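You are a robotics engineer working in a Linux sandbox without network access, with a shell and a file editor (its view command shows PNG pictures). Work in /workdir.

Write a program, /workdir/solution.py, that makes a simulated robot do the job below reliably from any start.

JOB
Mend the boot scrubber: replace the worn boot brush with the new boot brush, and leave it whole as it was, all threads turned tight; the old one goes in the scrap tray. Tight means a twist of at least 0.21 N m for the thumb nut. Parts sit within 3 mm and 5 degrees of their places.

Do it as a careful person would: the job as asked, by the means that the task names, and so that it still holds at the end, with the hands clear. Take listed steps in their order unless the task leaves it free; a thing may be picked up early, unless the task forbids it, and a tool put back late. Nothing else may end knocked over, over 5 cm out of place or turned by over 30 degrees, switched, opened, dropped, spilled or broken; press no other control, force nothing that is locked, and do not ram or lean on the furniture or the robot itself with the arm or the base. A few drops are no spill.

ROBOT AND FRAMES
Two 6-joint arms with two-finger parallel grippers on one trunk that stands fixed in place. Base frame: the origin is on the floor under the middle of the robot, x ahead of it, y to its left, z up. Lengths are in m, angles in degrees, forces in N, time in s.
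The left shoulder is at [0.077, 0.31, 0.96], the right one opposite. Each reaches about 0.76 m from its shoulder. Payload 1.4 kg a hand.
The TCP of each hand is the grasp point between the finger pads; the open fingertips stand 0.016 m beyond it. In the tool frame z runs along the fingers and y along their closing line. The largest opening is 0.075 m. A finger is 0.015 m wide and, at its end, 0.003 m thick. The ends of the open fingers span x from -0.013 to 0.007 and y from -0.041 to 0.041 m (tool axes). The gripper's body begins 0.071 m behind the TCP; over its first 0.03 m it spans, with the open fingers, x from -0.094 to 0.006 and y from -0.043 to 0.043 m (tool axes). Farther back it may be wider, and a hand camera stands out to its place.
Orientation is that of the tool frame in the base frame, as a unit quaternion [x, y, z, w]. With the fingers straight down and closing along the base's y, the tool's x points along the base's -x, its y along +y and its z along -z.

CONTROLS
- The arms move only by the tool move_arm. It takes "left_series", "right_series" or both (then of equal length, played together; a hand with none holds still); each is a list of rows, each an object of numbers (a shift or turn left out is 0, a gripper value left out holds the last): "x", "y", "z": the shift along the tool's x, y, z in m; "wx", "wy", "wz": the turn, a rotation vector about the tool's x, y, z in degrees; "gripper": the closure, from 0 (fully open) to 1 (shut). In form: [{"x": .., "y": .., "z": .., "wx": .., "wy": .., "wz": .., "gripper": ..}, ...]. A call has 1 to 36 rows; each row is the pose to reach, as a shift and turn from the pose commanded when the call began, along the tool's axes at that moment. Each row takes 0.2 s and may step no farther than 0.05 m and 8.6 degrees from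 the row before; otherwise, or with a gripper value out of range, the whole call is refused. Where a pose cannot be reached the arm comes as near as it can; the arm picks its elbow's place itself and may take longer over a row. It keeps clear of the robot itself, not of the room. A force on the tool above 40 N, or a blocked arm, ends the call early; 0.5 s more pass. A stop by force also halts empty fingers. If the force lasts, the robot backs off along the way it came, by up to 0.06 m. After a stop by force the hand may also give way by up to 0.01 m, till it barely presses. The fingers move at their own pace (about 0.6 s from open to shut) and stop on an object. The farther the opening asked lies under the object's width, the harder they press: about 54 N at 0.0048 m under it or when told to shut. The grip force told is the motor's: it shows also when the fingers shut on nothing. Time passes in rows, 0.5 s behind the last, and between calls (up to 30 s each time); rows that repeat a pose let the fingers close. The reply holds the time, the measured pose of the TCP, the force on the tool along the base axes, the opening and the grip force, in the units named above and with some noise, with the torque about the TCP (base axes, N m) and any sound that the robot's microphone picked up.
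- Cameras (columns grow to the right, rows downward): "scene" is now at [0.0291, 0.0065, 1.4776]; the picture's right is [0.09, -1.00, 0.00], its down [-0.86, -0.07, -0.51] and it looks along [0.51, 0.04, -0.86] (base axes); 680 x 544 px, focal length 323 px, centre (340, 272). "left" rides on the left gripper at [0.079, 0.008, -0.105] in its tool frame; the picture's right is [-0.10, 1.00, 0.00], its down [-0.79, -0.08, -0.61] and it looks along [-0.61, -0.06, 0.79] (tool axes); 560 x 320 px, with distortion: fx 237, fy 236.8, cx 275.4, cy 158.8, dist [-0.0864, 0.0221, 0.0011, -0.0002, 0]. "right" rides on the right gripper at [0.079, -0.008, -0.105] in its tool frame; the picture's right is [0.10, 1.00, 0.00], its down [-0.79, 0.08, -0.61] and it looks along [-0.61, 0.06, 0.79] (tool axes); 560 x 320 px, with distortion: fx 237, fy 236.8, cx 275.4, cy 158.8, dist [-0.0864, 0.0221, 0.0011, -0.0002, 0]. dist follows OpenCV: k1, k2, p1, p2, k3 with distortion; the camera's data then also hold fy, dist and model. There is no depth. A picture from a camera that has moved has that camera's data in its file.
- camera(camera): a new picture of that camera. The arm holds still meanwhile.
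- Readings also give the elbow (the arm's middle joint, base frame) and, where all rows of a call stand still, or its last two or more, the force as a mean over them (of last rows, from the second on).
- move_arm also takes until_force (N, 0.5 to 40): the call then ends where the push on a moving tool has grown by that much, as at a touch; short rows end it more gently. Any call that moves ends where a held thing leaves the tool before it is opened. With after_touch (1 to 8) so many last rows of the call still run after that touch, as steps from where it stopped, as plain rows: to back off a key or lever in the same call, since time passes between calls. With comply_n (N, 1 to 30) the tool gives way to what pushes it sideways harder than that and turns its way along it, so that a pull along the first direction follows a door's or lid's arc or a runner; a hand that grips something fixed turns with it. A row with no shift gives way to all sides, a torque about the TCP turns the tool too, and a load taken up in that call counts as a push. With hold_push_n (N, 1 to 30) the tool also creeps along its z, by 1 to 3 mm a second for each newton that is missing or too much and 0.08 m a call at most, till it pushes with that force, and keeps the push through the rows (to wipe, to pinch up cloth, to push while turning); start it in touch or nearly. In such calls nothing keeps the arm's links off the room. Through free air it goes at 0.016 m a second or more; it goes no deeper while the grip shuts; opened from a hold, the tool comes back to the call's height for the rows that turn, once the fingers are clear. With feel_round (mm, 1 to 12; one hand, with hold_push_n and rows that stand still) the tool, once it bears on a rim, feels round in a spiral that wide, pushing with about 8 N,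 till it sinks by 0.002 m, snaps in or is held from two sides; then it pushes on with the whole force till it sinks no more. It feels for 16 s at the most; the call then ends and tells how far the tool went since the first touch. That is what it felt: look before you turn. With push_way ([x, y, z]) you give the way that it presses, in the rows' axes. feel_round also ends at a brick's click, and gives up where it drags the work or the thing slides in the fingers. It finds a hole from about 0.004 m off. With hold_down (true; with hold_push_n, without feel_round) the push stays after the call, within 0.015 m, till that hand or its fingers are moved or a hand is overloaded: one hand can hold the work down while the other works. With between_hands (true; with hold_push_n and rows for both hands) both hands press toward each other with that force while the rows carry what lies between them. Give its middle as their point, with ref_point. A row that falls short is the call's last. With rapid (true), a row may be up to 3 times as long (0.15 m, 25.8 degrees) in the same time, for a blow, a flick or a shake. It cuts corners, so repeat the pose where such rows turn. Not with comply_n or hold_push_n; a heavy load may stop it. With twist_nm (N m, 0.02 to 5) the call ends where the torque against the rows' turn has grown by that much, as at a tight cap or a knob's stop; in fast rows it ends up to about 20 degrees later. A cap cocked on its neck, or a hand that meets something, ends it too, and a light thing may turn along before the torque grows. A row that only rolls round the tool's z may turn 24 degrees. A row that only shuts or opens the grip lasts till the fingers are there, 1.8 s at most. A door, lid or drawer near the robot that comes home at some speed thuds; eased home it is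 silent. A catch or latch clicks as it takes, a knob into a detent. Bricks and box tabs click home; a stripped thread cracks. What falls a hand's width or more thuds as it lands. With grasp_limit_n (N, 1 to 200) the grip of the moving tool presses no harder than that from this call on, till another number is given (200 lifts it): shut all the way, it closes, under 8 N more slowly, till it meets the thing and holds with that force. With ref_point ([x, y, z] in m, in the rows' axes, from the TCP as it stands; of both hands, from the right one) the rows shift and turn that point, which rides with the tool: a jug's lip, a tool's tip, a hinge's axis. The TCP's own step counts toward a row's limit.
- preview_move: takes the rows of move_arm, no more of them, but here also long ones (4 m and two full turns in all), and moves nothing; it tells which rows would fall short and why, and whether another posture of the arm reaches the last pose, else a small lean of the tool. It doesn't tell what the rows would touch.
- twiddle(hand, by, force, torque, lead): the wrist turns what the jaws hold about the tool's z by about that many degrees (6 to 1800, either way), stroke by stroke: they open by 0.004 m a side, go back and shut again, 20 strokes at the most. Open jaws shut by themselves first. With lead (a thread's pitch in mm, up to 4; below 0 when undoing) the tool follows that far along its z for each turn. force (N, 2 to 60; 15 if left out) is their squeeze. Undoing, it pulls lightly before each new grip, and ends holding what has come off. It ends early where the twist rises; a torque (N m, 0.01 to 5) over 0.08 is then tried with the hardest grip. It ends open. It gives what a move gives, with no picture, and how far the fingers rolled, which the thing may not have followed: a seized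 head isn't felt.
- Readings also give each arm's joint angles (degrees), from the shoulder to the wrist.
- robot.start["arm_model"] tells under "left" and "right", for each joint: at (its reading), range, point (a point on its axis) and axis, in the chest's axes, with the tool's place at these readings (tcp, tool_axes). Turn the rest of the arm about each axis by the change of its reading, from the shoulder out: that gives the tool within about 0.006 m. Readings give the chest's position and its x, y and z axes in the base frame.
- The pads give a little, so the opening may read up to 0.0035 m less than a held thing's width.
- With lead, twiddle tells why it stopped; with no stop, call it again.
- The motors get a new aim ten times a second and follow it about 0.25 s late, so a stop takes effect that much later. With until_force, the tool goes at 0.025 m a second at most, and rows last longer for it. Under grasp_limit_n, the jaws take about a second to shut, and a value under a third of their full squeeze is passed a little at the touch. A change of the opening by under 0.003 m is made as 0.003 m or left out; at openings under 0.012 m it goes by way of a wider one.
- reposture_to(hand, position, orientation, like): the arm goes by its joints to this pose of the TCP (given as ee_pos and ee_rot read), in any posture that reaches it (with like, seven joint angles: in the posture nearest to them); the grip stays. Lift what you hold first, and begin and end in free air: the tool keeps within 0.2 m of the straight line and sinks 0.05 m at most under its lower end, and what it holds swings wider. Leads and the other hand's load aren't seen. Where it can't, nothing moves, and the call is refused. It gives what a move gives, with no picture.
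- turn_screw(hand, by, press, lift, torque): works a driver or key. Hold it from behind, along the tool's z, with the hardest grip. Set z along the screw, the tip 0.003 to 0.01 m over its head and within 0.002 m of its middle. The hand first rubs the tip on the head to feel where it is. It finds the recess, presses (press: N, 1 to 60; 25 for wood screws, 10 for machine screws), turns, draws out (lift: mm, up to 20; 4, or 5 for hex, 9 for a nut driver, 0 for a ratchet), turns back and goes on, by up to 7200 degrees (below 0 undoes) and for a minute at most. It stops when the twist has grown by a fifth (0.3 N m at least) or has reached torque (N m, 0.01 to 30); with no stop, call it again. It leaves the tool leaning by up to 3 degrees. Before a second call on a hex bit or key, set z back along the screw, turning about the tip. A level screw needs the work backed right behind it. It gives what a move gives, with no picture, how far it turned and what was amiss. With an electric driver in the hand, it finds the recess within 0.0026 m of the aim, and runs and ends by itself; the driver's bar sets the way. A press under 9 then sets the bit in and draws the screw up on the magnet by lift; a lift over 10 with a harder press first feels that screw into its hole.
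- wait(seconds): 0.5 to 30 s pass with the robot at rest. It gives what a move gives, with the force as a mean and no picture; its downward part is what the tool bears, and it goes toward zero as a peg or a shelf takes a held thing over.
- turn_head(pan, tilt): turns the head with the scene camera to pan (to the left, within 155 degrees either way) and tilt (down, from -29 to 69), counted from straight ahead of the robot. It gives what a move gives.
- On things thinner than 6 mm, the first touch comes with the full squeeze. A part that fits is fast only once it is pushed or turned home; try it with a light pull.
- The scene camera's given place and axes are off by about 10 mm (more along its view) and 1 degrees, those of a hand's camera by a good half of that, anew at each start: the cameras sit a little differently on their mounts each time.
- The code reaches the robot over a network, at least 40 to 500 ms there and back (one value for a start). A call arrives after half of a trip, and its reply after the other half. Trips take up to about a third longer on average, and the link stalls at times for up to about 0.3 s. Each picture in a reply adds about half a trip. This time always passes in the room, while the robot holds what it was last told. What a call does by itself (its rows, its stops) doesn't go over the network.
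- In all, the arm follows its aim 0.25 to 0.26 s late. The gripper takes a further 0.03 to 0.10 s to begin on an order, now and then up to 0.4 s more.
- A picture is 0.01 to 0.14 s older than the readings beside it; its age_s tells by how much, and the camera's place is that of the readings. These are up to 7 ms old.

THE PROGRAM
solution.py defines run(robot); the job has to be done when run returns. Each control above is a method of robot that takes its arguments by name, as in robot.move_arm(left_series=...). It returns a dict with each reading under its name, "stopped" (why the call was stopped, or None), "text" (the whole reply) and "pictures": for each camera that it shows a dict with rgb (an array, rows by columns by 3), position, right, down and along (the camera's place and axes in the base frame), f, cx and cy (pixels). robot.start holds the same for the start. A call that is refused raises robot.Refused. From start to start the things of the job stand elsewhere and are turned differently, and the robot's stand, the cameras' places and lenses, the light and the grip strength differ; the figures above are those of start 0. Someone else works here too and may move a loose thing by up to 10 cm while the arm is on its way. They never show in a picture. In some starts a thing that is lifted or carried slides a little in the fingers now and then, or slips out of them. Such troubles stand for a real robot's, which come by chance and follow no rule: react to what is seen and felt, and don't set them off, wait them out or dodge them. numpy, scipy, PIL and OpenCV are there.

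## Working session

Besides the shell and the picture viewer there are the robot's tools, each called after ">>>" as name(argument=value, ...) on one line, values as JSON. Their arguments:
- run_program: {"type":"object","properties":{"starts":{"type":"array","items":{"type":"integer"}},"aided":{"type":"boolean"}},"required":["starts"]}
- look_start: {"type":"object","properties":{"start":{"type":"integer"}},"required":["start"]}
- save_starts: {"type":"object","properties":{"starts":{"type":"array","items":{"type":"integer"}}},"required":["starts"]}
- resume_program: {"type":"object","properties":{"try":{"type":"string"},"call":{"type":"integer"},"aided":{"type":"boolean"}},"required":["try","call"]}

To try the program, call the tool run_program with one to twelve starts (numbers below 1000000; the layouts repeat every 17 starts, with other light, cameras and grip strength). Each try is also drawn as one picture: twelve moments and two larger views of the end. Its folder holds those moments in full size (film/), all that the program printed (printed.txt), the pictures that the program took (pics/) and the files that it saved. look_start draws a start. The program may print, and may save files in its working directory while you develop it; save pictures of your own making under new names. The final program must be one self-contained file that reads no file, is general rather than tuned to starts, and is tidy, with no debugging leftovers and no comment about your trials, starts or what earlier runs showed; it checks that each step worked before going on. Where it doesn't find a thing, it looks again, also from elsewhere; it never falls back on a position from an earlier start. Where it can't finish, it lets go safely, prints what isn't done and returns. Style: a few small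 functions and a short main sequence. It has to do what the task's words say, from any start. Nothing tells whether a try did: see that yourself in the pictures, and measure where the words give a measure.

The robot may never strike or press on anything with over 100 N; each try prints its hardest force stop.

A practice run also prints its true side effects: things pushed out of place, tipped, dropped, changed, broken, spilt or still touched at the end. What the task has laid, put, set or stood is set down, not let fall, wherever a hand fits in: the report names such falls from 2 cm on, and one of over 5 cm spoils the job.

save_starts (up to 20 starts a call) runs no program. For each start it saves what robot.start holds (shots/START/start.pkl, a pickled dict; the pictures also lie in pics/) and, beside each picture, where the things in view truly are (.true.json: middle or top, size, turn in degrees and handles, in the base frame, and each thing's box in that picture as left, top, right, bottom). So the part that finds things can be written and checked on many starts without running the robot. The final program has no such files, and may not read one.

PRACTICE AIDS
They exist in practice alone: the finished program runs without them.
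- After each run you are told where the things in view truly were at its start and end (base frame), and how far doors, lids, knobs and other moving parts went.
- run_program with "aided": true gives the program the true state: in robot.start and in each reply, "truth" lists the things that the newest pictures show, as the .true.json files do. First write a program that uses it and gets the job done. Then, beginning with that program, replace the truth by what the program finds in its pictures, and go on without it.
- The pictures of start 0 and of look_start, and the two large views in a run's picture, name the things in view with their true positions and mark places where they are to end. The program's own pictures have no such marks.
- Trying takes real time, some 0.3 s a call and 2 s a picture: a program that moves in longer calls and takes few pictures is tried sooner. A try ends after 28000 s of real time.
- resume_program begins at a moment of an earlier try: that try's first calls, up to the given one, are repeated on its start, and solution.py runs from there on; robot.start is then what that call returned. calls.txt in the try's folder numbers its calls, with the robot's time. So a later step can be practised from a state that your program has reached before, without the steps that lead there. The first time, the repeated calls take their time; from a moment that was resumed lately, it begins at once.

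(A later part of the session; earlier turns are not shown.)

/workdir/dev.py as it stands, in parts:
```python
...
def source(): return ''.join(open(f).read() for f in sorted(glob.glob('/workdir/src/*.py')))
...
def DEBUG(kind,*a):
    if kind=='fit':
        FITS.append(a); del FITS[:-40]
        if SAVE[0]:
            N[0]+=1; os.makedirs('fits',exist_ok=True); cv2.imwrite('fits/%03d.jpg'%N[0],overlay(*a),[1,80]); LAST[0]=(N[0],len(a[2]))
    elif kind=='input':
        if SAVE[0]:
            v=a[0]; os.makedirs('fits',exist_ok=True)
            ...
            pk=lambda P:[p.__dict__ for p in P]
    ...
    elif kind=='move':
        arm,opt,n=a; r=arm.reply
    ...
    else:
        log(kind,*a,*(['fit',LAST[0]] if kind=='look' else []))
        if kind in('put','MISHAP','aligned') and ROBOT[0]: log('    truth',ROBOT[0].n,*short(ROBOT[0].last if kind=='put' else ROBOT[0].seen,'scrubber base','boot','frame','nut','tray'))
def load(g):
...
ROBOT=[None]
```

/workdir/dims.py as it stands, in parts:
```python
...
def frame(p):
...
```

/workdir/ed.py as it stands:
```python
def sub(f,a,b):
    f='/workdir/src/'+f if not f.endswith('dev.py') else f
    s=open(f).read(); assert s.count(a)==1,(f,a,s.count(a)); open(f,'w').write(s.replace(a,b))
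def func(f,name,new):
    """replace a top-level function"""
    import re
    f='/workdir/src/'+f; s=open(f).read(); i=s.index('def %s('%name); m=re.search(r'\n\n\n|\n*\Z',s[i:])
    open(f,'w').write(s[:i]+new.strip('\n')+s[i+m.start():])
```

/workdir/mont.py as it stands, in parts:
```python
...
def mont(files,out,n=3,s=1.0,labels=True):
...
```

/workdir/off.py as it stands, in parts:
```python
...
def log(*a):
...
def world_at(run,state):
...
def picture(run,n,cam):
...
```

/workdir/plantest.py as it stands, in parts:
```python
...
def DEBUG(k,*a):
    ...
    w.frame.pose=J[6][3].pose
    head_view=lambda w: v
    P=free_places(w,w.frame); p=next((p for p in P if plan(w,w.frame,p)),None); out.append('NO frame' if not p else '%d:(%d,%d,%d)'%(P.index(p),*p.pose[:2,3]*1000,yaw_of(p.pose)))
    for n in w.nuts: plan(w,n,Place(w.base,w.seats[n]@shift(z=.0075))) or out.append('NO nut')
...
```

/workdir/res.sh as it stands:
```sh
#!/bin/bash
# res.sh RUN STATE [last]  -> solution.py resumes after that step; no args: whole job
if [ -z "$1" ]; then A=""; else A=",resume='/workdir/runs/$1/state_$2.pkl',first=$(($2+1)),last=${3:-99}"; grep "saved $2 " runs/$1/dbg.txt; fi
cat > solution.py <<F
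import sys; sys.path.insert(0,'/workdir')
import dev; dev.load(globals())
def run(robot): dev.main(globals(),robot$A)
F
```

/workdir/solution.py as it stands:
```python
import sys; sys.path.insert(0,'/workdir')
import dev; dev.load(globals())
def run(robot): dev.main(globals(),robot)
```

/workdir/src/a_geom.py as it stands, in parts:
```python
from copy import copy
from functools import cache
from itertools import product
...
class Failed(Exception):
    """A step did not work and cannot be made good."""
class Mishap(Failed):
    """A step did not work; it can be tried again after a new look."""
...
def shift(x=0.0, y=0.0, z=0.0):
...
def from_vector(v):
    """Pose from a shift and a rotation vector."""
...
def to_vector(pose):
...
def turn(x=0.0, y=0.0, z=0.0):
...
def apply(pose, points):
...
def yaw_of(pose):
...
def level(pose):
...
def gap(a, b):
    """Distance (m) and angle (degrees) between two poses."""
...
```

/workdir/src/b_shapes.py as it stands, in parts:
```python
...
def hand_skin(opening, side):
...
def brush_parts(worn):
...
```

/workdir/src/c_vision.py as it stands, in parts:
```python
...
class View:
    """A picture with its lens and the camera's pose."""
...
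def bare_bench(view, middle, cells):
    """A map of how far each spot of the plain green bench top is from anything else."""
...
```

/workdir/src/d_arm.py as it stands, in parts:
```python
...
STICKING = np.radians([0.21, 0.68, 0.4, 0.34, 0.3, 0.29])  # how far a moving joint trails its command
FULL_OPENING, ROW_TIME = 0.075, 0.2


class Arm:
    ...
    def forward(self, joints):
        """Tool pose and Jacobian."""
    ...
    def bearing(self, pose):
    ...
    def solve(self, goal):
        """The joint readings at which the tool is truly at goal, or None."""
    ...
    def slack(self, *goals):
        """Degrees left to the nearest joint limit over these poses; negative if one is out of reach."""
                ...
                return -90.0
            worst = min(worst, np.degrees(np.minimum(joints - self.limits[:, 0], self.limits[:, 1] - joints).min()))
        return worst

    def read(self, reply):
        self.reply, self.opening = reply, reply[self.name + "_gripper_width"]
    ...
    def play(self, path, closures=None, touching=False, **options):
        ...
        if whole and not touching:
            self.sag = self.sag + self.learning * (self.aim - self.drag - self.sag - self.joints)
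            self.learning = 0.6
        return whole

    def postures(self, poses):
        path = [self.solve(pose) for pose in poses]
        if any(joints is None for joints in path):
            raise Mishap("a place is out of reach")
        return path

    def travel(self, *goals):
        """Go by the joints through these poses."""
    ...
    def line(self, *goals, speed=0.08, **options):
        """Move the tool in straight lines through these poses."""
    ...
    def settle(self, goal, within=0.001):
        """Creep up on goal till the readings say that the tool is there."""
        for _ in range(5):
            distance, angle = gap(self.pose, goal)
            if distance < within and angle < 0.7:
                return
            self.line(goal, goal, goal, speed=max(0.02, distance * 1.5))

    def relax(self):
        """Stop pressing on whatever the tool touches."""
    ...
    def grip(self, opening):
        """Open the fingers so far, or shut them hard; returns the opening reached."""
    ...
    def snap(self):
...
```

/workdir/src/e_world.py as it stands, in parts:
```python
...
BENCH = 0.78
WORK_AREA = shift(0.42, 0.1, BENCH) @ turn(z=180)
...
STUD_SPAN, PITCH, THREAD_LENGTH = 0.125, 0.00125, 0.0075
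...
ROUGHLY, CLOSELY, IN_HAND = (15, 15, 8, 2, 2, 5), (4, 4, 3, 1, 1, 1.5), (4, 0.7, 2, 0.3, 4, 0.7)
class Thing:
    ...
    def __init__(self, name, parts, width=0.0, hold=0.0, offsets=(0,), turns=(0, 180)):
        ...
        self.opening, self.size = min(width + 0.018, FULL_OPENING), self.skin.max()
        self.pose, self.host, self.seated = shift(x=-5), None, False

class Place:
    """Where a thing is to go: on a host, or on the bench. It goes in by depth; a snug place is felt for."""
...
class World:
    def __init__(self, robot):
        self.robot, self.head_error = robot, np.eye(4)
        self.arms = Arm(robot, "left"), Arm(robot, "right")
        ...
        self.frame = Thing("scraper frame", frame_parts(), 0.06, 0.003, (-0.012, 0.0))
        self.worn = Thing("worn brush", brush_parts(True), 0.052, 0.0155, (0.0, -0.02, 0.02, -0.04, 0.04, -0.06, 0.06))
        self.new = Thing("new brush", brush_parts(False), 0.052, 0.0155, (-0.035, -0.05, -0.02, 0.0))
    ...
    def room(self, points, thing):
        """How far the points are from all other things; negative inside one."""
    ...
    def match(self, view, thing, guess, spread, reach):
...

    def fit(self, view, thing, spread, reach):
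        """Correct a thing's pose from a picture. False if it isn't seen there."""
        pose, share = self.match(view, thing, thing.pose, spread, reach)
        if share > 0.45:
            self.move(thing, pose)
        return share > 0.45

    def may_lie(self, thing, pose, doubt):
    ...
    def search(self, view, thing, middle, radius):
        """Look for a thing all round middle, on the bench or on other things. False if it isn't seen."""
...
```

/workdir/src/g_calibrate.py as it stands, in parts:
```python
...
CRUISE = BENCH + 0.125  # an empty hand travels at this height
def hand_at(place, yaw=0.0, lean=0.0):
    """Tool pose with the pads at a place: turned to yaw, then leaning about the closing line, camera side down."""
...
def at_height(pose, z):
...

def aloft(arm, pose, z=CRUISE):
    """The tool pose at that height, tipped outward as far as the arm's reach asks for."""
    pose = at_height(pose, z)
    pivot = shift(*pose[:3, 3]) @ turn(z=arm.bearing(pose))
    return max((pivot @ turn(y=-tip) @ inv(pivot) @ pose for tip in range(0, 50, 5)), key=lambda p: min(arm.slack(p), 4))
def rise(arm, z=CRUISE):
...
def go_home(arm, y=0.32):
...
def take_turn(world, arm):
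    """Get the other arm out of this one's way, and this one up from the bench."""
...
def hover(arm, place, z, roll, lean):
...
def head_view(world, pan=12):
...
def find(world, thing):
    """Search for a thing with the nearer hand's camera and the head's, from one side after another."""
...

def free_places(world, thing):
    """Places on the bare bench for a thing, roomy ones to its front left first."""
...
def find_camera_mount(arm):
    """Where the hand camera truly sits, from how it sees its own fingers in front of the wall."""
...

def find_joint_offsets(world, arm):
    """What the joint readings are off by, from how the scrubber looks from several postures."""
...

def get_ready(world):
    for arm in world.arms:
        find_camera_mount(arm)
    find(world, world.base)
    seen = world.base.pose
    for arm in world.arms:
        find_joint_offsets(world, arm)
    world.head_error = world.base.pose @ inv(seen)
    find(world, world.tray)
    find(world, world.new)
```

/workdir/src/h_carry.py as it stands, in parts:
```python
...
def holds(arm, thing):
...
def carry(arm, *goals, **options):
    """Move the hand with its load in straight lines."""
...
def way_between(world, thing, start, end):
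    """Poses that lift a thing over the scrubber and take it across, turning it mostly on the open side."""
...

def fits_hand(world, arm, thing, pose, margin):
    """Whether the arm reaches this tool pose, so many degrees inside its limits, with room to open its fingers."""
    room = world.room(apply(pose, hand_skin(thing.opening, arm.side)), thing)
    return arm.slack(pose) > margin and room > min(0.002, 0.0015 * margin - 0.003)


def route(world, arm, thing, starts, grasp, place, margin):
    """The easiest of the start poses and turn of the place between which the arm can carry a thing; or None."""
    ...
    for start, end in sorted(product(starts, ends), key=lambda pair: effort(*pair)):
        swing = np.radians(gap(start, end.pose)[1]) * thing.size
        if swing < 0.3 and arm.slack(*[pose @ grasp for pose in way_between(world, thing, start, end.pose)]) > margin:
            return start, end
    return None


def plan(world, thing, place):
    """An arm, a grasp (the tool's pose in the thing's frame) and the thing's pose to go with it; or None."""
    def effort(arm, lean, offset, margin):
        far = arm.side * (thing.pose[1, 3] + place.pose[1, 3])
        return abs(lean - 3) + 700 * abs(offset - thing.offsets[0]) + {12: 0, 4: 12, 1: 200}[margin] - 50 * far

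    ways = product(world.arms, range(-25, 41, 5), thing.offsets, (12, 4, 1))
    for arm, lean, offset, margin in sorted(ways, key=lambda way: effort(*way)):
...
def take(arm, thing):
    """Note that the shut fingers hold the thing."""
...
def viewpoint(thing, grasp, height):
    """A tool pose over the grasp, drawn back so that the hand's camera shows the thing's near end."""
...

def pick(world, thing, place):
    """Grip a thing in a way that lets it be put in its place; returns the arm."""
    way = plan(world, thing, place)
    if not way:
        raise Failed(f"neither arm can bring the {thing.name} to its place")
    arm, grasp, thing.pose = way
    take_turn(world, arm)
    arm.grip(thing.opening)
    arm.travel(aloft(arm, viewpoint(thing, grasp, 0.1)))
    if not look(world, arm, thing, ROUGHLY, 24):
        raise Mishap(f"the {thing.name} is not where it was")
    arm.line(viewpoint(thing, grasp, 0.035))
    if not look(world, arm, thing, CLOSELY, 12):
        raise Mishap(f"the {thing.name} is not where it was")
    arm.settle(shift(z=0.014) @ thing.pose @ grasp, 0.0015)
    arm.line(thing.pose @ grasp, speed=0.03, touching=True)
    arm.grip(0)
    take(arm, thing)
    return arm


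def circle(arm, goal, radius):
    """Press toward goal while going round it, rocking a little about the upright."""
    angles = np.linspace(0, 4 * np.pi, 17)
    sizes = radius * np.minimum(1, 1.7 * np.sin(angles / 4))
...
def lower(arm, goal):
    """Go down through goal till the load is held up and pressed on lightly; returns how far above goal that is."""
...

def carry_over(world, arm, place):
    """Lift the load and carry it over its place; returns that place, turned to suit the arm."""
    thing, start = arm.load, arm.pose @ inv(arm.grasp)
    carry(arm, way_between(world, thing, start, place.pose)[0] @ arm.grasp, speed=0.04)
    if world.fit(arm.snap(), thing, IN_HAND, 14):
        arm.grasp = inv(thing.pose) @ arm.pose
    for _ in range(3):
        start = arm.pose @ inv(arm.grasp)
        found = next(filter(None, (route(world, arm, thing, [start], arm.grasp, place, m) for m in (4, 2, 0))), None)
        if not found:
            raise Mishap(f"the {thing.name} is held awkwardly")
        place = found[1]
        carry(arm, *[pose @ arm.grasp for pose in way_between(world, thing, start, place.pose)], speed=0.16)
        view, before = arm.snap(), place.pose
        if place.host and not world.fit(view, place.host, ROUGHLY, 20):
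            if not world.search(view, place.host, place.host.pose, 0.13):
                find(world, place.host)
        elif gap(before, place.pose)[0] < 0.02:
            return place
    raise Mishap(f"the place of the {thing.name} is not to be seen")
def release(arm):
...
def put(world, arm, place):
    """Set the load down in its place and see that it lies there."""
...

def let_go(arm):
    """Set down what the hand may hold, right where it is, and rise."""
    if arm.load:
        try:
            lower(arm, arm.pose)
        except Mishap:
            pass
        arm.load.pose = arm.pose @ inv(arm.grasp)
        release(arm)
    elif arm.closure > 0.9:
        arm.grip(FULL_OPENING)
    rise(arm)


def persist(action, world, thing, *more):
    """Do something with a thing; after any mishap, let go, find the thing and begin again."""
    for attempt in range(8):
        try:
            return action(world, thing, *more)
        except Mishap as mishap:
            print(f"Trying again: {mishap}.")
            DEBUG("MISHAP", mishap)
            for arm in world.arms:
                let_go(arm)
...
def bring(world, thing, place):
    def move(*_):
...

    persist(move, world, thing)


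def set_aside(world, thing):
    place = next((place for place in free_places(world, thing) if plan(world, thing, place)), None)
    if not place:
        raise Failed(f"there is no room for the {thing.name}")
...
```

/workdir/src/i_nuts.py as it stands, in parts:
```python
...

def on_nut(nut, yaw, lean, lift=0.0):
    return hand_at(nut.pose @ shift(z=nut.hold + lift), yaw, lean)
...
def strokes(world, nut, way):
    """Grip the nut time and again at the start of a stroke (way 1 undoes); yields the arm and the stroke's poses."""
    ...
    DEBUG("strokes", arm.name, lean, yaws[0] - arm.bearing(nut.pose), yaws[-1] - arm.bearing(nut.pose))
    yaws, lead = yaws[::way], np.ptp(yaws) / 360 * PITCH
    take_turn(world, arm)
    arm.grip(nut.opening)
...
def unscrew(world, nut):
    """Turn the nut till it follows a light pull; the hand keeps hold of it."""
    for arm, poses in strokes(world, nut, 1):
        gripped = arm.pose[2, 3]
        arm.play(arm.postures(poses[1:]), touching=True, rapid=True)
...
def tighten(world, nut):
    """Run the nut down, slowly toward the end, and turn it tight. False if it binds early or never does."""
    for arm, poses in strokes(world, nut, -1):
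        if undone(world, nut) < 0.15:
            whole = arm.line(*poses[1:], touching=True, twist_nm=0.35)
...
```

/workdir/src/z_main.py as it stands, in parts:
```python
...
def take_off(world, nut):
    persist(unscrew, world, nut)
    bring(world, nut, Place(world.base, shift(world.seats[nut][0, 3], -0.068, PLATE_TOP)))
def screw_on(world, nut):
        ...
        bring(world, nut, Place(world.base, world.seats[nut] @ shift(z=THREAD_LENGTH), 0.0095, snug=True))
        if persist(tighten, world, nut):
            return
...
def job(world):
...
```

```bash
cd /workdir && cp -r src tmp/src_021 && cat > tmp/e1.py <<'E'
from ed import *
# --- arm
sub('d_arm.py','FULL_OPENING, ROW_TIME = 0.075, 0.2\n','SPARE_BEND = np.radians([0, 0, 27, 0, 0, 0])  # a straighter elbow leaves no reach in hand\nFULL_OPENING, ROW_TIME = 0.075, 0.2\n')
sub('d_arm.py','''            worst = min(worst, np.degrees(np.minimum(joints - self.limits[:, 0], self.limits[:, 1] - joints).min()))
        return worst''','''            worst = min(worst, *(joints - self.limits[:, 0] - SPARE_BEND), *(self.limits[:, 1] - joints))
        return np.degrees(worst)''')
sub('d_arm.py','''        for _ in range(5):
            distance, angle = gap(self.pose, goal)
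            if distance < within and angle < 0.7:
                return
            self.line''','''        sag = self.sag
        for attempt in range(5):
            distance, angle = gap(self.pose, goal)
            if attempt > 1 and distance > 0.002: DEBUG("settle", attempt, round(distance * 1000, 1))
            if distance < within and angle < 0.7:
                return
            if attempt > 1 and distance > 0.007:
                self.sag = sag
                self.relax()
                raise Mishap(f"the {self.name} hand met something")
            self.line''')
# --- world
sub('e_world.py','self.pose, self.host, self.seated = shift(x=-5), None, False','self.pose, self.host, self.seated, self.mishaps = shift(x=-5), None, False, 0')
sub('e_world.py','brush_parts(True), 0.052, 0.0155,','brush_parts(True), 0.052, 0.0172,')
sub('e_world.py','self.robot, self.head_error = robot, np.eye(4)','self.robot, self.head_error, self.bare = robot, np.eye(4), None')
sub('e_world.py','''    def fit(self, view, thing, spread, reach):
        """Correct a thing's pose from a picture. False if it isn't seen there."""
        pose, share = self.match(view, thing, thing.pose, spread, reach)
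        if share > 0.45:
            self.move(thing, pose)
        return share > 0.45
''','''    def fit(self, view, thing, spread, reach, least=0.45):
        """Correct a thing's pose from a picture. False if less than that share of its outline is seen there."""
        pose, share = self.match(view, thing, thing.pose, spread, reach)
        if share > least:
            self.move(thing, pose)
        return share > least
''')
# --- looking
func('g_calibrate.py','look','''
def look(world, arm, thing, spread, reach, least=0.45):
    """Correct the poses of a thing's host and of the thing by the hand's camera. False if it isn't seen."""
    view = arm.snap()
    if thing.host and world.fit(view, thing.host, spread, reach):
        return thing.seated or world.fit(view, thing, CLOSELY, 10, least)
    return not thing.seated and world.fit(view, thing, spread, reach, least)
''')
func('g_calibrate.py','free_places','''
def map_bench(world):
    world.bare = bare_bench(head_view(world), WORK_AREA, 200)


def free_places(world, thing):
    """Places on the bare bench for a thing, roomy ones to its front left first."""
    cells, found, near = len(world.bare) // 2, [], shift(-0.2, 0.2) @ thing.pose
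    spots = np.argwhere(world.bare[::3, ::3] > 0.04)[:, ::-1] * 3
    for angle in range(0, 180, 15):
        footprint = np.unique(np.int32(apply(turn(z=angle), thing.skin)[:, :2] / CELL), axis=0)
        x, y = np.clip(spots[:, None] + footprint, 0, 2 * cells).T
        margins, offsets = world.bare[y, x].min(0), (spots - cells) * CELL
        costs = norm(offsets - (inv(WORK_AREA) @ near)[:2, 3], axis=1) - 5 * np.minimum(margins, 0.04)
        while (margins > 0.015).any():
            best = np.argmin(np.where(margins > 0.015, costs, np.inf))
            found.append((costs[best], WORK_AREA @ shift(*offsets[best]) @ turn(z=angle)))
            margins[norm(offsets - offsets[best], axis=1) < 0.06] = 0
    return (Place(None, pose) for _, pose in sorted(found, key=lambda f: f[0])
            if world.room(apply(pose, thing.skin), thing) > 0.01)
''')
func('g_calibrate.py','find_joint_offsets','''
def fit_joint_offsets(world, guess, sightings):
    """What the arms' joint readings are off by, and where the scrubber stands, so that all sightings agree."""
    def misses(x):
        offsets = dict(zip(world.arms, x[6:].reshape(2, 6)))
        gaps = [to_vector(inv(arm.forward(joints + offsets[arm])[0] @ seen) @ guess @ from_vector(x[:6]))
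                for arm, joints, seen in sightings]
        return np.r_[np.ravel(gaps / np.repeat([.001, .004], 3)), x / ([.015, .015, .002, .001, .001] + [.03] * 13)]

    best = least_squares(misses, np.zeros(18), loss="soft_l1").x
    world.move(world.base, guess @ from_vector(best[:6]))
    for arm, offsets in zip(world.arms, best[6:].reshape(2, 6)):
        arm.offsets = offsets
    DEBUG("cal", np.degrees(best[6:]), world.base.pose[:3, 3] * 1000, yaw_of(world.base.pose), np.abs(misses(best)[:-18]).max())


def find_joint_offsets(world):
    """Look at the scrubber with each hand from several postures."""
    base, guess, sightings = world.base, at_height(level(world.base.pose), BENCH), []
    for arm in world.arms:
        go_home(arm)
        take_turn(world, arm)
        count = 0
        for u, v, z, lean, roll in ((.08, -.06, .16, 15, 0), (.16, -.02, .14, 15, -50), (.04, -.02, .14, 5, 45),
                                    (.10, -.03, .14, 35, 25), (.125, 0, .11, 10, -25)):
            hover(arm, guess @ shift(-u * arm.side, v), BENCH + z, roll * arm.side, lean)
            view = arm.snap()
            tries = [world.match(view, base, base.pose @ shift(x, y), (20, 20, 20, 6, 6, 6), 24)
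                     for x, y in product((0,) if count else (-0.03, 0, 0.03), repeat=2)]
            pose, share = max(tries, key=lambda t: t[1])
            if share > 0.6:
                sightings.append((arm, arm.joints, inv(arm.pose) @ pose))
                fit_joint_offsets(world, guess, sightings)
                count += 1
        if count < 3:
            raise Failed(f"the {arm.name} hand's camera does not find the scrubber")
''')
func('g_calibrate.py','get_ready','''
def get_ready(world):
    for arm in world.arms:
        find_camera_mount(arm)
    find(world, world.base)
    seen = world.base.pose
    find_joint_offsets(world)
    world.head_error = world.base.pose @ inv(seen)
    for thing in (world.new, world.tray, world.tray):  # the second look at the tray is a close one
        find(world, thing)
        DEBUG("found", thing.name, thing.pose[:3, 3] * 1000, yaw_of(thing.pose))
    map_bench(world)
''')
# --- carrying
sub('h_carry.py','''    return arm.slack(pose) > margin and room > min(0.002, 0.0015 * margin - 0.003)''','''    return arm.slack(pose) > max(margin, -2) and room > np.clip(0.0015 * margin - 0.003, -0.003, 0.002)''')
func('h_carry.py','pick','''
def pick(world, thing, place):
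    """Grip a thing in a way that lets it be put in its place; returns the arm."""
    way = plan(world, thing, place)
    if not way:
        raise Failed(f"neither arm can bring the {thing.name} to its place")
    arm, grasp, thing.pose = way
    take_turn(world, arm)
    arm.grip(thing.opening)
    arm.travel(aloft(arm, viewpoint(thing, grasp, 0.1)))
    for spread, reach, height in ((ROUGHLY, 24, 0.035), (CLOSELY, 12, 0.014)):
        if not look(world, arm, thing, spread, reach, max(0.45, 0.78 - 0.15 * thing.mishaps)):
            raise Mishap(f"the {thing.name} is not where it was")
        if height > 0.02:
            arm.line(viewpoint(thing, grasp, height))
    arm.settle(shift(z=0.014) @ thing.pose @ grasp, 0.0015)
    arm.line(thing.pose @ grasp, speed=0.03, touching=True)
    if arm.grip(0) > thing.width + 0.008:  # shut on a rim under it
        arm.grip(thing.opening)
        arm.line(shift(z=0.004) @ arm.pose, touching=True)
        arm.grip(0)
    take(arm, thing)
    return arm
''')
sub('h_carry.py','''    for spread, reach, height in ((ROUGHLY, 24, 0.035), (CLOSELY, 12, 0.014)):
        if not look(world, arm, thing, spread, reach, max(0.45, 0.78 - 0.15 * thing.mishaps)):
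            raise Mishap(f"the {thing.name} is not where it was")
        if height > 0.02:
            arm.line(viewpoint(thing, grasp, height))
''','''    least = max(0.45, 0.78 - 0.15 * thing.mishaps)
    if not look(world, arm, thing, ROUGHLY, 24, least):
        raise Mishap(f"the {thing.name} is not where it was")
    arm.line(viewpoint(thing, grasp, 0.035))
    if not look(world, arm, thing, CLOSELY, 12, least):
        raise Mishap(f"the {thing.name} has moved")
''')
func('h_carry.py','line_up','''
def look_at_load(world, arm, view):
    """Correct the grasp by how the load lies in the fingers."""
    if any(world.fit(view, arm.load, IN_HAND, reach) for reach in (12, 30)):
        arm.grasp = inv(arm.load.pose) @ arm.pose


def line_up(world, arm, place, height):
    """Hold the load so high over its place, by a picture that shows both."""
    arm.settle(shift(z=height) @ place.pose @ arm.grasp, 0.0015)
    view = arm.snap()
    if place.host:
        world.fit(view, place.host, CLOSELY, 8)
    look_at_load(world, arm, view)


def way_on(world, arm, place):
    """The turn of the place to which the arm can take its load; or None."""
    routes = (route(world, arm, arm.load, [arm.pose @ inv(arm.grasp)], arm.grasp, place, margin) for margin in (4, 0, -15))
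    return next((found[1] for found in routes if found), None)
''')
func('h_carry.py','carry_over','''
def carry_over(world, arm, place):
    """Lift the load and carry it over its place; returns that place, turned to suit the arm."""
    thing = arm.load
    carry(arm, way_between(world, thing, arm.pose @ inv(arm.grasp), place.pose)[0] @ arm.grasp, speed=0.04)
    look_at_load(world, arm, arm.snap())
    for _ in range(3):
        place = way_on(world, arm, place)
        if not place:
            raise Mishap(f"the {thing.name} is held awkwardly")
        way = way_between(world, thing, arm.pose @ inv(arm.grasp), place.pose)
        carry(arm, *[pose @ arm.grasp for pose in way], speed=0.16)
        view, host, before = arm.snap(), place.host, place.pose
        if host and not (world.fit(view, host, ROUGHLY, 20) or world.search(view, host, host.pose, 0.13)):
            break
        if gap(before, place.pose)[0] < 0.02:
            return place
    raise Mishap(f"the place of the {thing.name} is not to be seen")
''')
func('h_carry.py','let_go','''
def let_go(arm):
    """Lower what the hand may hold onto whatever is under it, and rise."""
    if arm.load:
        with suppress(Mishap):
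            lower(arm, arm.pose)
        release(arm)
    elif arm.closure > 0.9:
        arm.grip(FULL_OPENING)
    rise(arm)


def empty_hand(world, arm):
    """After a mishap: put what the hand still holds on a free part of the bench."""
    if arm.load:
        arm.grip(0)
        arm.load.pose = arm.pose @ inv(arm.grasp)
    if arm.load and holds(arm, arm.load):
        place = next((place for place in free_places(world, arm.load) if way_on(world, arm, place)), None)
        if place:
            put(world, arm, place)
    let_go(arm)
''')
func('h_carry.py','persist','''
def persist(action, world, thing, host):
    """Do something with a thing on its way to a host; after any mishap, find both and begin again."""
    for thing.mishaps in range(10):
        try:
            if thing.mishaps:
                for arm in world.arms:
                    empty_hand(world, arm)
                find(world, host or world.base)
                if not thing.seated or thing.mishaps > 2:
                    thing.host, thing.seated = None, False
                    find(world, thing)
            return action(world, thing)
        except Mishap as mishap:
            print(f"Trying again: {mishap}.")
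            DEBUG("MISHAP", mishap)
    raise Failed(f"the {thing.name} is not in its place")
''')
sub('h_carry.py','persist(move, world, thing)','persist(move, world, thing, place.host)')
sub('h_carry.py','''def set_aside(world, thing):
''','''def set_aside(world, thing):
    map_bench(world)
''')
sub('a_geom.py','from copy import copy\n','from contextlib import suppress\nfrom copy import copy\n')
# --- nuts
sub('i_nuts.py','''def on_nut(''','''def on_stud(world, nut):
    return gap(world.base.pose @ world.seats[nut], nut.pose)[0] < THREAD_LENGTH + 0.008


def on_nut(''')
sub('i_nuts.py','''    yaws, lead = yaws[::way], np.ptp(yaws) / 360 * PITCH
''','''    yaws, lead, nut.host = yaws[::way], np.ptp(yaws) / 360 * PITCH, world.base
''')
sub('i_nuts.py','''    for arm, poses in strokes(world, nut, 1):
''','''    if not on_stud(world, nut):
        return None
    for arm, poses in strokes(world, nut, 1):
''')
sub('i_nuts.py','''    for arm, poses in strokes(world, nut, -1):
''','''    if not on_stud(world, nut):
        return False
    for arm, poses in strokes(world, nut, -1):
''')
s=open('/workdir/src/z_main.py').read().replace('persist(unscrew, world, nut)','persist(unscrew, world, nut, world.base)').replace('persist(tighten, world, nut)','persist(tighten, world, nut, world.base)')
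s+='''


def run(robot):
    world = World(robot)
    steps = job(world)
    try:
        while steps:
            _, action, *things = steps[0]
            action(world, *things)
            steps.pop(0)
        print("The boot scrubber is mended.")
    except (Failed, robot.Refused) as reason:
        print(f"Stopped: {reason}. Still to do: {'; '.join(step[0] for step in steps)}.")
    for arm in world.arms:
        with suppress(Failed, robot.Refused):
            let_go(arm)
            go_home(arm)
'''
open('/workdir/src/z_main.py','w').write(s.replace(']\n\n\n\ndef run',']\n\n\ndef run'))
E
python tmp/e1.py && sed -i 's/    head_view=lambda w: v/    w.bare=bare_bench(v,WORK_AREA,200)/; s/P=free_places(w,w.frame);/P=list(free_places(w,w.frame));/' plantest.py && timeout 570 python plantest.py
```

```text
0 [] l 0 200 | r 0 200 | r 5 0 42/-1 | l 15 -35 72/-64 | l 10 -12 -62/-113 | 0:(318,394,-90) | l 5 0 7/5 | r 5 0 -11/-4 0 2
1 [] l 0 200 | r 0 200 | r 5 0 27/-20 | l 5 -35 -8/-59 | l -15 -12 -55/-126 | 0:(228,412,-90) | l 5 0 9/4 | r 5 0 -13/-3 0 1
2 [] l 0 200 | r 0 200 | r 25 0 38/-12 | l 5 -35 21/-67 | l 0 -12 119/45 | 0:(336,465,-105) | l 5 0 1/0 | r 5 0 1/8 0 2
3 [] l 0 200 | r 0 200 | r 20 0 54/0 | l 5 -35 14/-54 | l 5 -12 -52/-99 | 0:(345,331,-90) | l 5 0 0/-4 | r 5 0 3/7 0 2
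4 [] l 5 200 | r 10 200 | r 35 0 41/-3 | l 10 -35 -27/-76 | r 35 -12 42/8 | 0:(497,-488,-15) | l 5 0 -5/-26 | r 5 0 4/70 0 3
5 [] l 0 200 | r 0 200 | r 25 0 33/-15 | l 5 -35 -77/-76 | r 20 -12 33/-20 | 0:(434,-371,-30) | l 5 0 -8/-8 | r 5 0 -5/1 0 2
6 [] l 0 200 | r 0 200 | r 10 0 37/-8 | l 5 -35 18/-64 | l -10 -12 121/55 | 0:(300,475,-90) | l 5 0 6/3 | r 5 0 1/8 0 2
7 [] l 0 200 | r 5 200 | r 30 0 54/-11 | l 5 -35 74/-56 | l 0 -12 -53/-111 | 0:(363,403,-90) | l 5 0 -2/-6 | r 5 0 2/6 0 2
8 [] l 10 200 | r 10 200 | r 35 0 47/-4 | l 25 -35 -48/-69 | l 25 -12 -67/-71 | 0:(570,385,-60) | l 5 0 -17/-59 | r 5 0 13/78 0 3
9 [] l 0 200 | r 0 200 | r 5 0 45/0 | l 10 -35 75/-59 | l 10 -12 -57/-100 | 0:(363,339,-90) | l 5 0 -6/-9 | r 5 0 -7/0 0 2
10 [] l 0 200 | r 0 200 | r 15 0 35/-23 | l 5 -35 2/-64 | l -10 -12 122/42 | 0:(309,583,-90) | l 5 0 4/1 | r 5 0 -2/5 0 2
11 [] l 0 200 | r 0 200 | r 10 0 56/0 | l 5 -35 -78/-49 | l 5 -12 -46/-98 | 0:(363,331,-90) | l 5 0 7/1 | r 5 0 7/11 0 2
12 [] l 0 200 | r 0 200 | r 15 0 40/-5 | l 5 -35 8/-67 | l 20 -12 -64/16 | 0:(606,286,-165) | l 5 0 3/1 | r 5 0 4/11 0 2
13 [] l 0 200 | r 15 133 | r 40 -20 65/-7 | l 20 -35 23/-53 | l 20 -12 -51/19 | 0:(480,385,-150) | l 5 0 2/-2 | r -5 0 -67/-105 0 6
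14 [] l 0 200 | r 0 200 | r 5 0 60/3 | l 5 -35 13/-27 | l 5 -12 -25/-67 | 0:(327,394,-45) | l 5 0 16/6 | r 5 0 -2/0 0 1
15 [] l 10 133 | l 15 66 | r 40 -60 36/-15 | l -5 -50 -24/100 | NO frame | l 15 0 -1/0 | l 15 0 11/8 0 137
16 [] l 0 200 | r 0 200 | r 5 0 42/8 | l 10 -35 43/-58 | l 10 -12 -56/-110 | 0:(300,376,-90) | l 5 0 -4/-8 | r 5 0 -9/-1 0 2
```

```bash
cd /workdir && cat > tmp/e2.py <<'E'
from ed import *
sub('d_arm.py','''    def read(self, reply):''','''    def eased(self, goal, tips=range(0, 11, 2), margin=0):
        """The pose tipped outward by the first of these angles that brings it within reach, else by the best."""
        pivot, tried = shift(*goal[:3, 3]) @ turn(z=self.bearing(goal)), []
        for tip in tips:
            pose = pivot @ turn(y=-tip) @ inv(pivot) @ goal
            tried.append((self.slack(pose), pose))
            if tried[-1][0] > margin:
                break
        return max(tried, key=lambda t: t[0])[1]

    def read(self, reply):''')
sub('d_arm.py','path = [self.solve(pose) for pose in poses]','path = [self.solve(self.eased(pose)) for pose in poses]')
func('g_calibrate.py','aloft','''
def aloft(arm, pose, z=CRUISE):
    return arm.eased(at_height(pose, z), range(0, 50, 5), 4)
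''')
sub('h_carry.py','''    return arm.slack(pose) > max(margin, -2) and room > np.clip(0.0015 * margin - 0.003, -0.003, 0.002)''','''    return arm.slack(pose) > margin and room > min(0.002, 0.0015 * margin - 0.003)''')
sub('h_carry.py','''        swing = np.radians(gap(start, end.pose)[1]) * thing.size
        if swing < 0.3 and arm.slack(*[pose @ grasp for pose in way_between(world, thing, start, end.pose)]) > margin:
''','''        swing = np.radians(gap(start, end.pose)[1]) * thing.size
        way = (pose @ grasp for pose in way_between(world, thing, start, end.pose))
        if swing < 0.3 and all(arm.slack(pose if margin else arm.eased(pose)) > margin for pose in way):
''')
sub('h_carry.py','{12: 0, 4: 12, 1: 200}','{12: 0, 4: 12, 0: 60}')
sub('h_carry.py','thing.offsets, (12, 4, 1))','thing.offsets, (12, 4, 0))')
sub('h_carry.py','for margin in (4, 0, -15))','for margin in (4, 0))')
sub('h_carry.py','''    room = world.room(apply(pose, hand_skin(thing.opening, arm.side)), thing)
    return arm.slack(pose) > margin and room > min(0.002, 0.0015 * margin - 0.003)''','''    return (arm.slack(pose) > margin
            and world.room(apply(pose, hand_skin(thing.opening, arm.side)), thing) > min(0.002, 0.0015 * margin - 0.002))''')
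E
python tmp/e2.py && timeout 570 python plantest.py | sed -n '5p;9p;14p;16p'
```

```text
4 [] l 5 200 | r 10 200 | r 35 0 41/-3 | l 10 -35 -27/-76 | r 35 -12 42/8 | 0:(497,-488,-15) | l 5 0 -5/-26 | r 5 0 4/70 0 3
8 [] l 10 200 | r 10 200 | r 35 0 47/-4 | l 25 -35 -48/-69 | l 25 -12 -67/-71 | 0:(570,385,-60) | l 5 0 -17/-59 | r 5 0 13/78 0 2
13 [] l 0 200 | r 15 133 | r 40 -20 65/-7 | l 20 -35 23/-53 | l 20 -12 -51/19 | 0:(480,385,-150) | l 5 0 2/-2 | r -5 0 -67/-105 0 4
15 [] l 10 133 | l 15 66 | r 40 -60 36/-15 | l -5 -50 -24/100 | NO frame | l 15 0 -1/0 | l 15 0 11/8 0 91
```

```bash
cd /workdir && cat > t9.py <<'E'
from off import *
w=world_at('021_start49',2); 
w.move(w.base,shift(.532,.142,.78)@turn(z=-104))
for a in w.arms:
    a.offsets=a.offsets*0
    for ang in (0,180):
      for off in (-.012,0):
        out=[]
        for lean in range(-30,41,10):
            g=hand_at(shift(off,0,.003),0,lean); p=w.frame.pose@turn(z=ang)@g
            j=a.solve(p)
            out.append('%d:%s/%d r%d'%(lean,None if j is None else int(a.slack(p)),a.slack(a.eased(shift(z=.05)@p)),1000*w.room(apply(p,hand_skin(w.frame.opening,a.side)),w.frame)))
        print(a.name,ang,off,*out)
a=w.arms[0]; g=hand_at(shift(0,0,.003),0,-10); p=w.frame.pose@g
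for z in (0,.02,.05):
    for t in (0,2,4,6,10):
        q=a.eased(shift(z=z)@p,[t]); j=a.solve(q); log(z,t,None if j is None else np.degrees(j))
E
python t9.py
```

```text
left 0 -0.012 -30:-5/1 r1 -20:8/3 r4 -10:14/1 r6 0:16/5 r8 10:18/6 r8 20:18/6 r6 30:16/5 r5 40:12/1 r2
left 0 0 -30:None/4 r4 -20:4/6 r7 -10:12/6 r6 0:16/4 r8 10:18/6 r8 20:18/7 r6 30:17/6 r5 40:14/4 r2
left 180 -0.012 -30:17/8 r1 -20:19/9 r4 -10:19/9 r6 0:18/7 r8 10:15/4 r8 20:11/5 r6 30:4/4 r5 40:None/0 r2
left 180 0 -30:16/6 r4 -20:18/8 r7 -10:19/8 r6 0:18/7 r8 10:16/4 r8 20:12/0 r6 30:7/0 r5 40:-3/3 r2
right 0 -0.012 -30:-26/-26 r1 -20:None/-26 r4 -10:None/-90 r6 0:None/-90 r8 10:None/-90 r8 20:None/-90 r6 30:None/-90 r5 40:None/-90 r2
right 0 0 -30:-26/-26 r4 -20:None/-25 r7 -10:None/-90 r6 0:None/-90 r8 10:None/-90 r8 20:None/-90 r6 30:None/-90 r5 40:None/-90 r2
right 180 -0.012 -30:None/-90 r1 -20:None/-90 r4 -10:None/-90 r6 0:None/-90 r8 10:None/-90 r8 20:None/-90 r6 30:None/-90 r5 40:None/1 r2
right 180 0 -30:None/-90 r4 -20:None/-90 r7 -10:None/-90 r6 0:None/-90 r8 10:None/-90 r8 20:None/-90 r6 30:None/-90 r5 40:None/0 r2
0 0 [ 26.56  64.91  41.91  75.37  99.75 -77.26]
0 2 [ 26.65  61.61  48.28  70.35 100.04 -77.16]
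0 4 [ 26.74  58.79  53.7   65.78 100.32 -77.08]
0 6 [ 26.83  56.3   58.52  61.48 100.62 -77.  ]
0 10 [ 27.02  51.99  66.97  53.42 101.23 -76.87]
0.02 0 [ 26.56  64.76  37.65  79.77  99.75 -77.26]
0.02 2 [ 26.65  61.03  44.82  74.37 100.04 -77.16]
0.02 4 [ 26.74  57.96  50.69  69.61 100.32 -77.08]
0.02 6 [ 26.83  55.29  55.81  65.2  100.62 -77.  ]
0.02 10 [ 27.02  50.71  64.65  57.01 101.23 -76.86]
0.05 0 [ 26.56  66.83  26.75  88.61  99.75 -77.26]
0.05 2 [ 26.65  61.4   37.3   81.53 100.04 -77.16]
0.05 4 [ 26.74  57.63  44.5   76.13 100.32 -77.08]
0.05 6 [ 26.83  54.53  50.39  71.38 100.62 -77.  ]
0.05 10 [ 27.02  49.4   60.12  62.85 101.23 -76.87]
```

```bash
cd /workdir && ls runs/021_start49/pics | grep scene; cat > t9.py <<'E'
from off import *
import glob,mont
w=world_at('021_start49',2); 
n=sorted(glob.glob('runs/021_start49/pics/*scene.png'))
ns=[int(f.split('/')[-1][:3]) for f in n]; print(ns)
v=View(picture('021_start49',[k for k in ns if 200<k<330][0] if any(200<k<330 for k in ns) else ns[3],'scene')); v.pose=w.head_error@v.pose
w.bare=bare_bench(v,WORK_AREA,200)
P=list(free_places(w,w.frame)); log(len(P),[(int(p.pose[0,3]*1000),int(p.pose[1,3]*1000),int(yaw_of(p.pose))) for p in P[:30]])
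im=cv2.cvtColor(np.uint8(np.clip(w.bare*3000,0,255)),cv2.COLOR_GRAY2BGR)
mont.mont([v.rgb[:,:,::-1].copy(),cv2.flip(cv2.transpose(im),1)],'tmp/m.png',2)
E
python t9.py
```

```text
000_scene.json
000_scene.png
012_scene.json
012_scene.png
048_scene.json
048_scene.png
050_scene.json
050_scene.png
1007_scene.json
1007_scene.png
336_scene.json
336_scene.png
496_scene.json
496_scene.png
[0, 12, 48, 50, 100, 336, 496]
9 [(516, 556, -45), (426, 601, -90), (534, 565, -30), (561, 601, -90), (534, 601, -105), (579, 583, -75), (561, 664, -90), (533, -380, -15), (533, -416, 180)]
```

View /workdir/tmp/m.png

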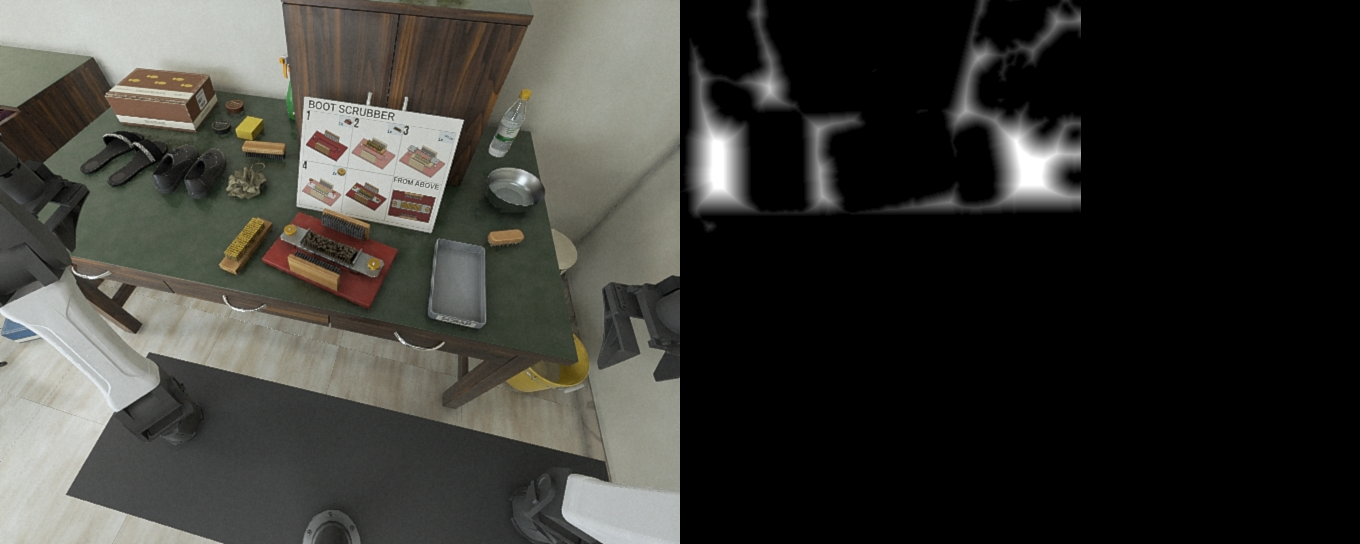

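```bash
cd /workdir && cat > tmp/e3.py <<'E'
from ed import *
sub('d_arm.py','''    def read(self, reply):''','''    def reaches(self, goal, margin):
        """Whether a pose is so many degrees inside the joints' limits; a margin below 0 allows that much tipping."""
        return self.slack(self.eased(goal, range(0, 1 - margin, 2)) if margin < 0 else goal) > max(margin, 0)

    def read(self, reply):''')
func('h_carry.py','fits_hand','''
def fits_hand(world, arm, thing, pose, margin):
    """Whether the arm reaches this tool pose and has room there to open its fingers."""
    points = apply(pose, hand_skin(thing.opening, arm.side))
    return arm.reaches(pose, margin) and world.room(points, thing) > (0.002 if margin > 0 else -0.002)
''')
sub('h_carry.py','all(arm.slack(pose if margin else arm.eased(pose)) > margin for pose in way)','all(arm.reaches(pose, margin if margin > 0 else -10) for pose in way)')
sub('h_carry.py','{12: 0, 4: 12, 0: 60}','{12: 0, 4: 12, 0: 60, -4: 120}')
sub('h_carry.py','thing.offsets, (12, 4, 0))','thing.offsets, (12, 4, 0, -4))')
sub('h_carry.py','for margin in (4, 0))','for margin in (4, 0, -6))')
E
python tmp/e3.py && timeout 570 python plantest.py | sed -n '5p;9p;14p;16p'
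```

```text
4 [] l 5 200 | r 10 200 | r 35 0 41/-3 | l 10 -35 -27/-76 | r 35 -12 42/8 | 0:(497,-488,-15) | l 5 0 -5/-26 | r 5 0 4/70 0 2
8 [] l 10 200 | r 10 200 | r 35 0 47/-4 | l 25 -35 -48/-69 | l 25 -12 -67/-71 | 0:(570,385,-60) | l 5 0 -17/-59 | r 5 0 13/78 0 2
13 [] l 0 200 | r 15 133 | r 40 -20 65/-7 | l 20 -35 23/-53 | l 20 -12 -51/19 | 0:(480,385,-150) | l 5 0 2/-2 | r -5 0 -67/-105 0 4
15 [] l 10 133 | l 15 66 | r 40 -60 36/-15 | l -5 -50 -24/100 | r 40 -12 33/-15 | 0:(542,-434,-30) | l 15 0 -1/0 | l 15 0 11/8 0 11
```

```bash
cd /workdir && cat > tmp/e4.py <<'E'
from ed import *
sub('h_carry.py','def plan(world, thing, place):','def plan(world, thing, place, margins=(12, 4, 0, -4)):')
sub('h_carry.py','thing.offsets, (12, 4, 0, -4))','thing.offsets, margins)')
sub('h_carry.py','''    place = next((place for place in free_places(world, thing) if plan(world, thing, place)), None)
''','''    ways = product((4, 0, -4), free_places(world, thing))
    place = next((place for margin, place in ways if plan(world, thing, place, [margin])), None)
''')
E
python tmp/e4.py; cat >> t9.py <<'E'
import time
def DEBUG(k,*a):
    if k=='plan': log(k,*a)
for m in (4,0,-4):
  for p in P:
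    t=time.time(); r=plan(w,w.frame,p,[m]); 
    if r: log(m,p.pose[:2,3]*1000,round(time.time()-t,1))
E
python t9.py
```

```text
[0, 12, 48, 50, 100, 336, 496]
9 [(516, 556, -45), (426, 601, -90), (534, 565, -30), (561, 601, -90), (534, 601, -105), (579, 583, -75), (561, 664, -90), (533, -380, -15), (533, -416, 180)]
plan scraper frame left -15 -0.012 95.33823853474576 106.97786812174888
4 [516. 556.] 0.3
plan scraper frame left 5 -0.012 95.6814508709968 52.000378094710925
4 [426. 601.] 0.0
plan scraper frame left -15 -0.012 95.33823853474576 121.89195068407008
4 [534. 565.] 0.2
plan scraper frame left 5 -0.012 -87.82094242283424 -75.93183445067882
0 [516. 556.] 0.0
plan scraper frame left 5 -0.012 95.6814508709968 52.000378094710925
0 [426. 601.] 0.0
plan scraper frame left -5 -0.012 95.51297917138487 122.0201285311959
0 [534. 565.] 0.1
plan scraper frame left -25 -0.012 -87.29946351918531 -121.91043392726354
0 [561. 601.] 0.3
plan scraper frame left 20 -0.012 95.9129920693008 43.78285773499246
0 [534. 601.] 0.2
plan scraper frame left 5 -0.012 -87.82094242283424 -75.93183445067882
-4 [516. 556.] 0.0
plan scraper frame left 5 -0.012 95.6814508709968 52.000378094710925
-4 [426. 601.] 0.0
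plan scraper frame left 0 -0.012 95.59827641035565 122.08251925529981
-4 [534. 565.] 0.1
plan scraper frame left -15 -0.012 -87.4771121652825 -122.03061901883531
-4 [561. 601.] 0.5
plan scraper frame left 15 -0.012 95.83930528958467 43.739541336055794
-4 [534. 601.] 0.3
plan scraper frame left 40 -0.012 96.16336467599251 55.44400064498592
-4 [561. 664.] 1.2
plan scraper frame right 40 -0.012 33.02407564156724 -5.625174805946273
-4 [ 534. -380.] 1.3
plan scraper frame right 40 -0.012 33.02407564156724 14.325209381454272
-4 [ 534. -416.] 1.1
```

```bash
cd /workdir && cat > merge.py <<'E'
"""the tidy single file: the sources without the DEBUG calls"""
import dev,re,sys
s=dev.source()
s=re.sub(r'^[ ]*(if [^\n]*: )?DEBUG\(.*\n','',s,flags=re.M)
assert 'DEBUG' not in s
open(sys.argv[1] if len(sys.argv)>1 else 'solution.py','w').write(s.rstrip()+'\n')
compile(s,'s','exec'); print(s.count('\n'),'lines; longest',max(map(len,s.split('\n'))))
E
python merge.py tmp/merged.py; python -m pyflakes tmp/merged.py 2>&1 | head; python - <<'E'
from ed import *
sub('/workdir/dev.py',"if kind in('put','MISHAP','aligned') and ROBOT[0]","if kind in('put','MISHAP','aligned','found') and ROBOT[0]")
E
./res.sh
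```

```text
1198 lines; longest 127
python3.13: No module named pyflakes
```

>>> run_program(starts=[47,49], aided=true)

```text
start 47: the program ran to its end; ended at 1892 s after 1045 calls; force stops 0; side effects: none; picture: runs/022_start47/film.png
truly, at the start (base frame, m): scrubber base middle [0.511, 0.021, 0.819], turned -82.0 degrees; new boot brush middle [0.498, 0.281, 0.802], turned -161.0 degrees; scraper frame middle [0.511, 0.021, 0.828], turned -82.0 degrees; thumb nut middle [0.493, 0.145, 0.828], turned -82.0 degrees; thumb nut middle [0.529, -0.102, 0.828], turned -82.0 degrees; worn boot brush middle [0.511, 0.021, 0.818], turned -82.0 degrees; scrap tray middle [0.462, -0.251, 0.795], turned -90.0 degrees; right bench drawer middle [0.506, -0.187, 0.662], slid to 0.0 (shut 0.0, open 0.33)
truly, at the end (base frame, m): scrubber base middle [0.511, 0.021, 0.819], turned -82.0 degrees; new boot brush middle [0.511, 0.021, 0.821], turned 98.0 degrees; scraper frame middle [0.511, 0.02, 0.828], turned -82.0 degrees; thumb nut middle [0.493, 0.145, 0.828], turned 127.0 degrees; thumb nut middle [0.528, -0.103, 0.828], turned -85.0 degrees; worn boot brush middle [0.474, -0.249, 0.803], turned -179.0 degrees; scrap top [0.462, -0.251, 0.784], turned -90.0 degrees; scrap tray middle [0.462, -0.251, 0.795], turned -90.0 degrees; middle bench drawer middle [0.506, 0.32, 0.662], slid to 0.0 (shut 0.0, open 0.33)
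truly, parts that move: right bench drawer slides from 0 (shut) to 330 (open) mm: 0 at the start, 0 to 0 on the way, 0 at the end; middle bench drawer slides from 0 (shut) to 330 (open) mm: 0 at the start, 0 to 0 on the way, 0 at the end; left small cupboard door turns from 0 (shut) to 112 (open) degrees: 0 at the start, 0 to 0 on the way, 0 at the end; right small cupboard door turns from 0 (shut) to 112 (open) degrees: 0 at the start, 0 to 0 on the way, 0 at the end; left bench drawer slides from 0 (shut) to 330 (open) mm: 0 at the start, 0 to 0 on the way, 0 at the end
Trying again: the scraper frame does not go into its place.
Trying again: the scraper frame is held awkwardly.
Trying again: the scraper frame does not go into its place.
Trying again: the left hand met something.
Trying again: the scraper frame is held awkwardly.
Trying again: the scraper frame has moved.
Trying again: the right nut slipped or met something.

start 49: the program ran to its end; ended at 1054 s after 679 calls; force stops 0; side effects: none; picture: runs/022_start49/film.png
truly, at the start (base frame, m): scrubber base middle [0.532, 0.142, 0.819], turned -104.0 degrees; new boot brush middle [0.519, 0.381, 0.802], turned 168.0 degrees; scraper frame middle [0.532, 0.142, 0.828], turned -104.0 degrees; thumb nut middle [0.563, 0.263, 0.828], turned -104.0 degrees; thumb nut middle [0.502, 0.021, 0.828], turned -104.0 degrees; worn boot brush middle [0.532, 0.142, 0.818], turned -104.0 degrees; scrap top [0.526, -0.2, 0.784], turned -91.0 degrees; scrap tray middle [0.526, -0.2, 0.795], turned -91.0 degrees
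truly, at the end (base frame, m): scrubber base middle [0.532, 0.142, 0.819], turned -104.0 degrees; new boot brush middle [0.532, 0.141, 0.821], turned 76.0 degrees; scraper frame middle [0.533, 0.142, 0.828], turned -104.0 degrees; thumb nut middle [0.563, 0.263, 0.828], turned -44.0 degrees; thumb nut middle [0.502, 0.021, 0.828], turned 142.0 degrees; worn boot brush middle [0.539, -0.201, 0.803], turned 177.0 degrees; scrap top [0.526, -0.2, 0.784], turned -91.0 degrees; scrap tray middle [0.526, -0.2, 0.795], turned -91.0 degrees
truly, parts that move: middle bench drawer slides from 0 (shut) to 330 (open) mm: 0 at the start, 0 to 0 on the way, 0 at the end; left small cupboard door turns from 0 (shut) to 112 (open) degrees: 0 at the start, 0 to 0 on the way, 0 at the end; right bench drawer slides from 0 (shut) to 330 (open) mm: 0 at the start, 0 to 0 on the way, 0 at the end; right small cupboard door turns from 0 (shut) to 112 (open) degrees: 0 at the start, 0 to 0 on the way, 0 at the end; left bench drawer slides from 0 (shut) to 330 (open) mm: 0 at the start, 0 to 0 on the way, 0 at the end
```

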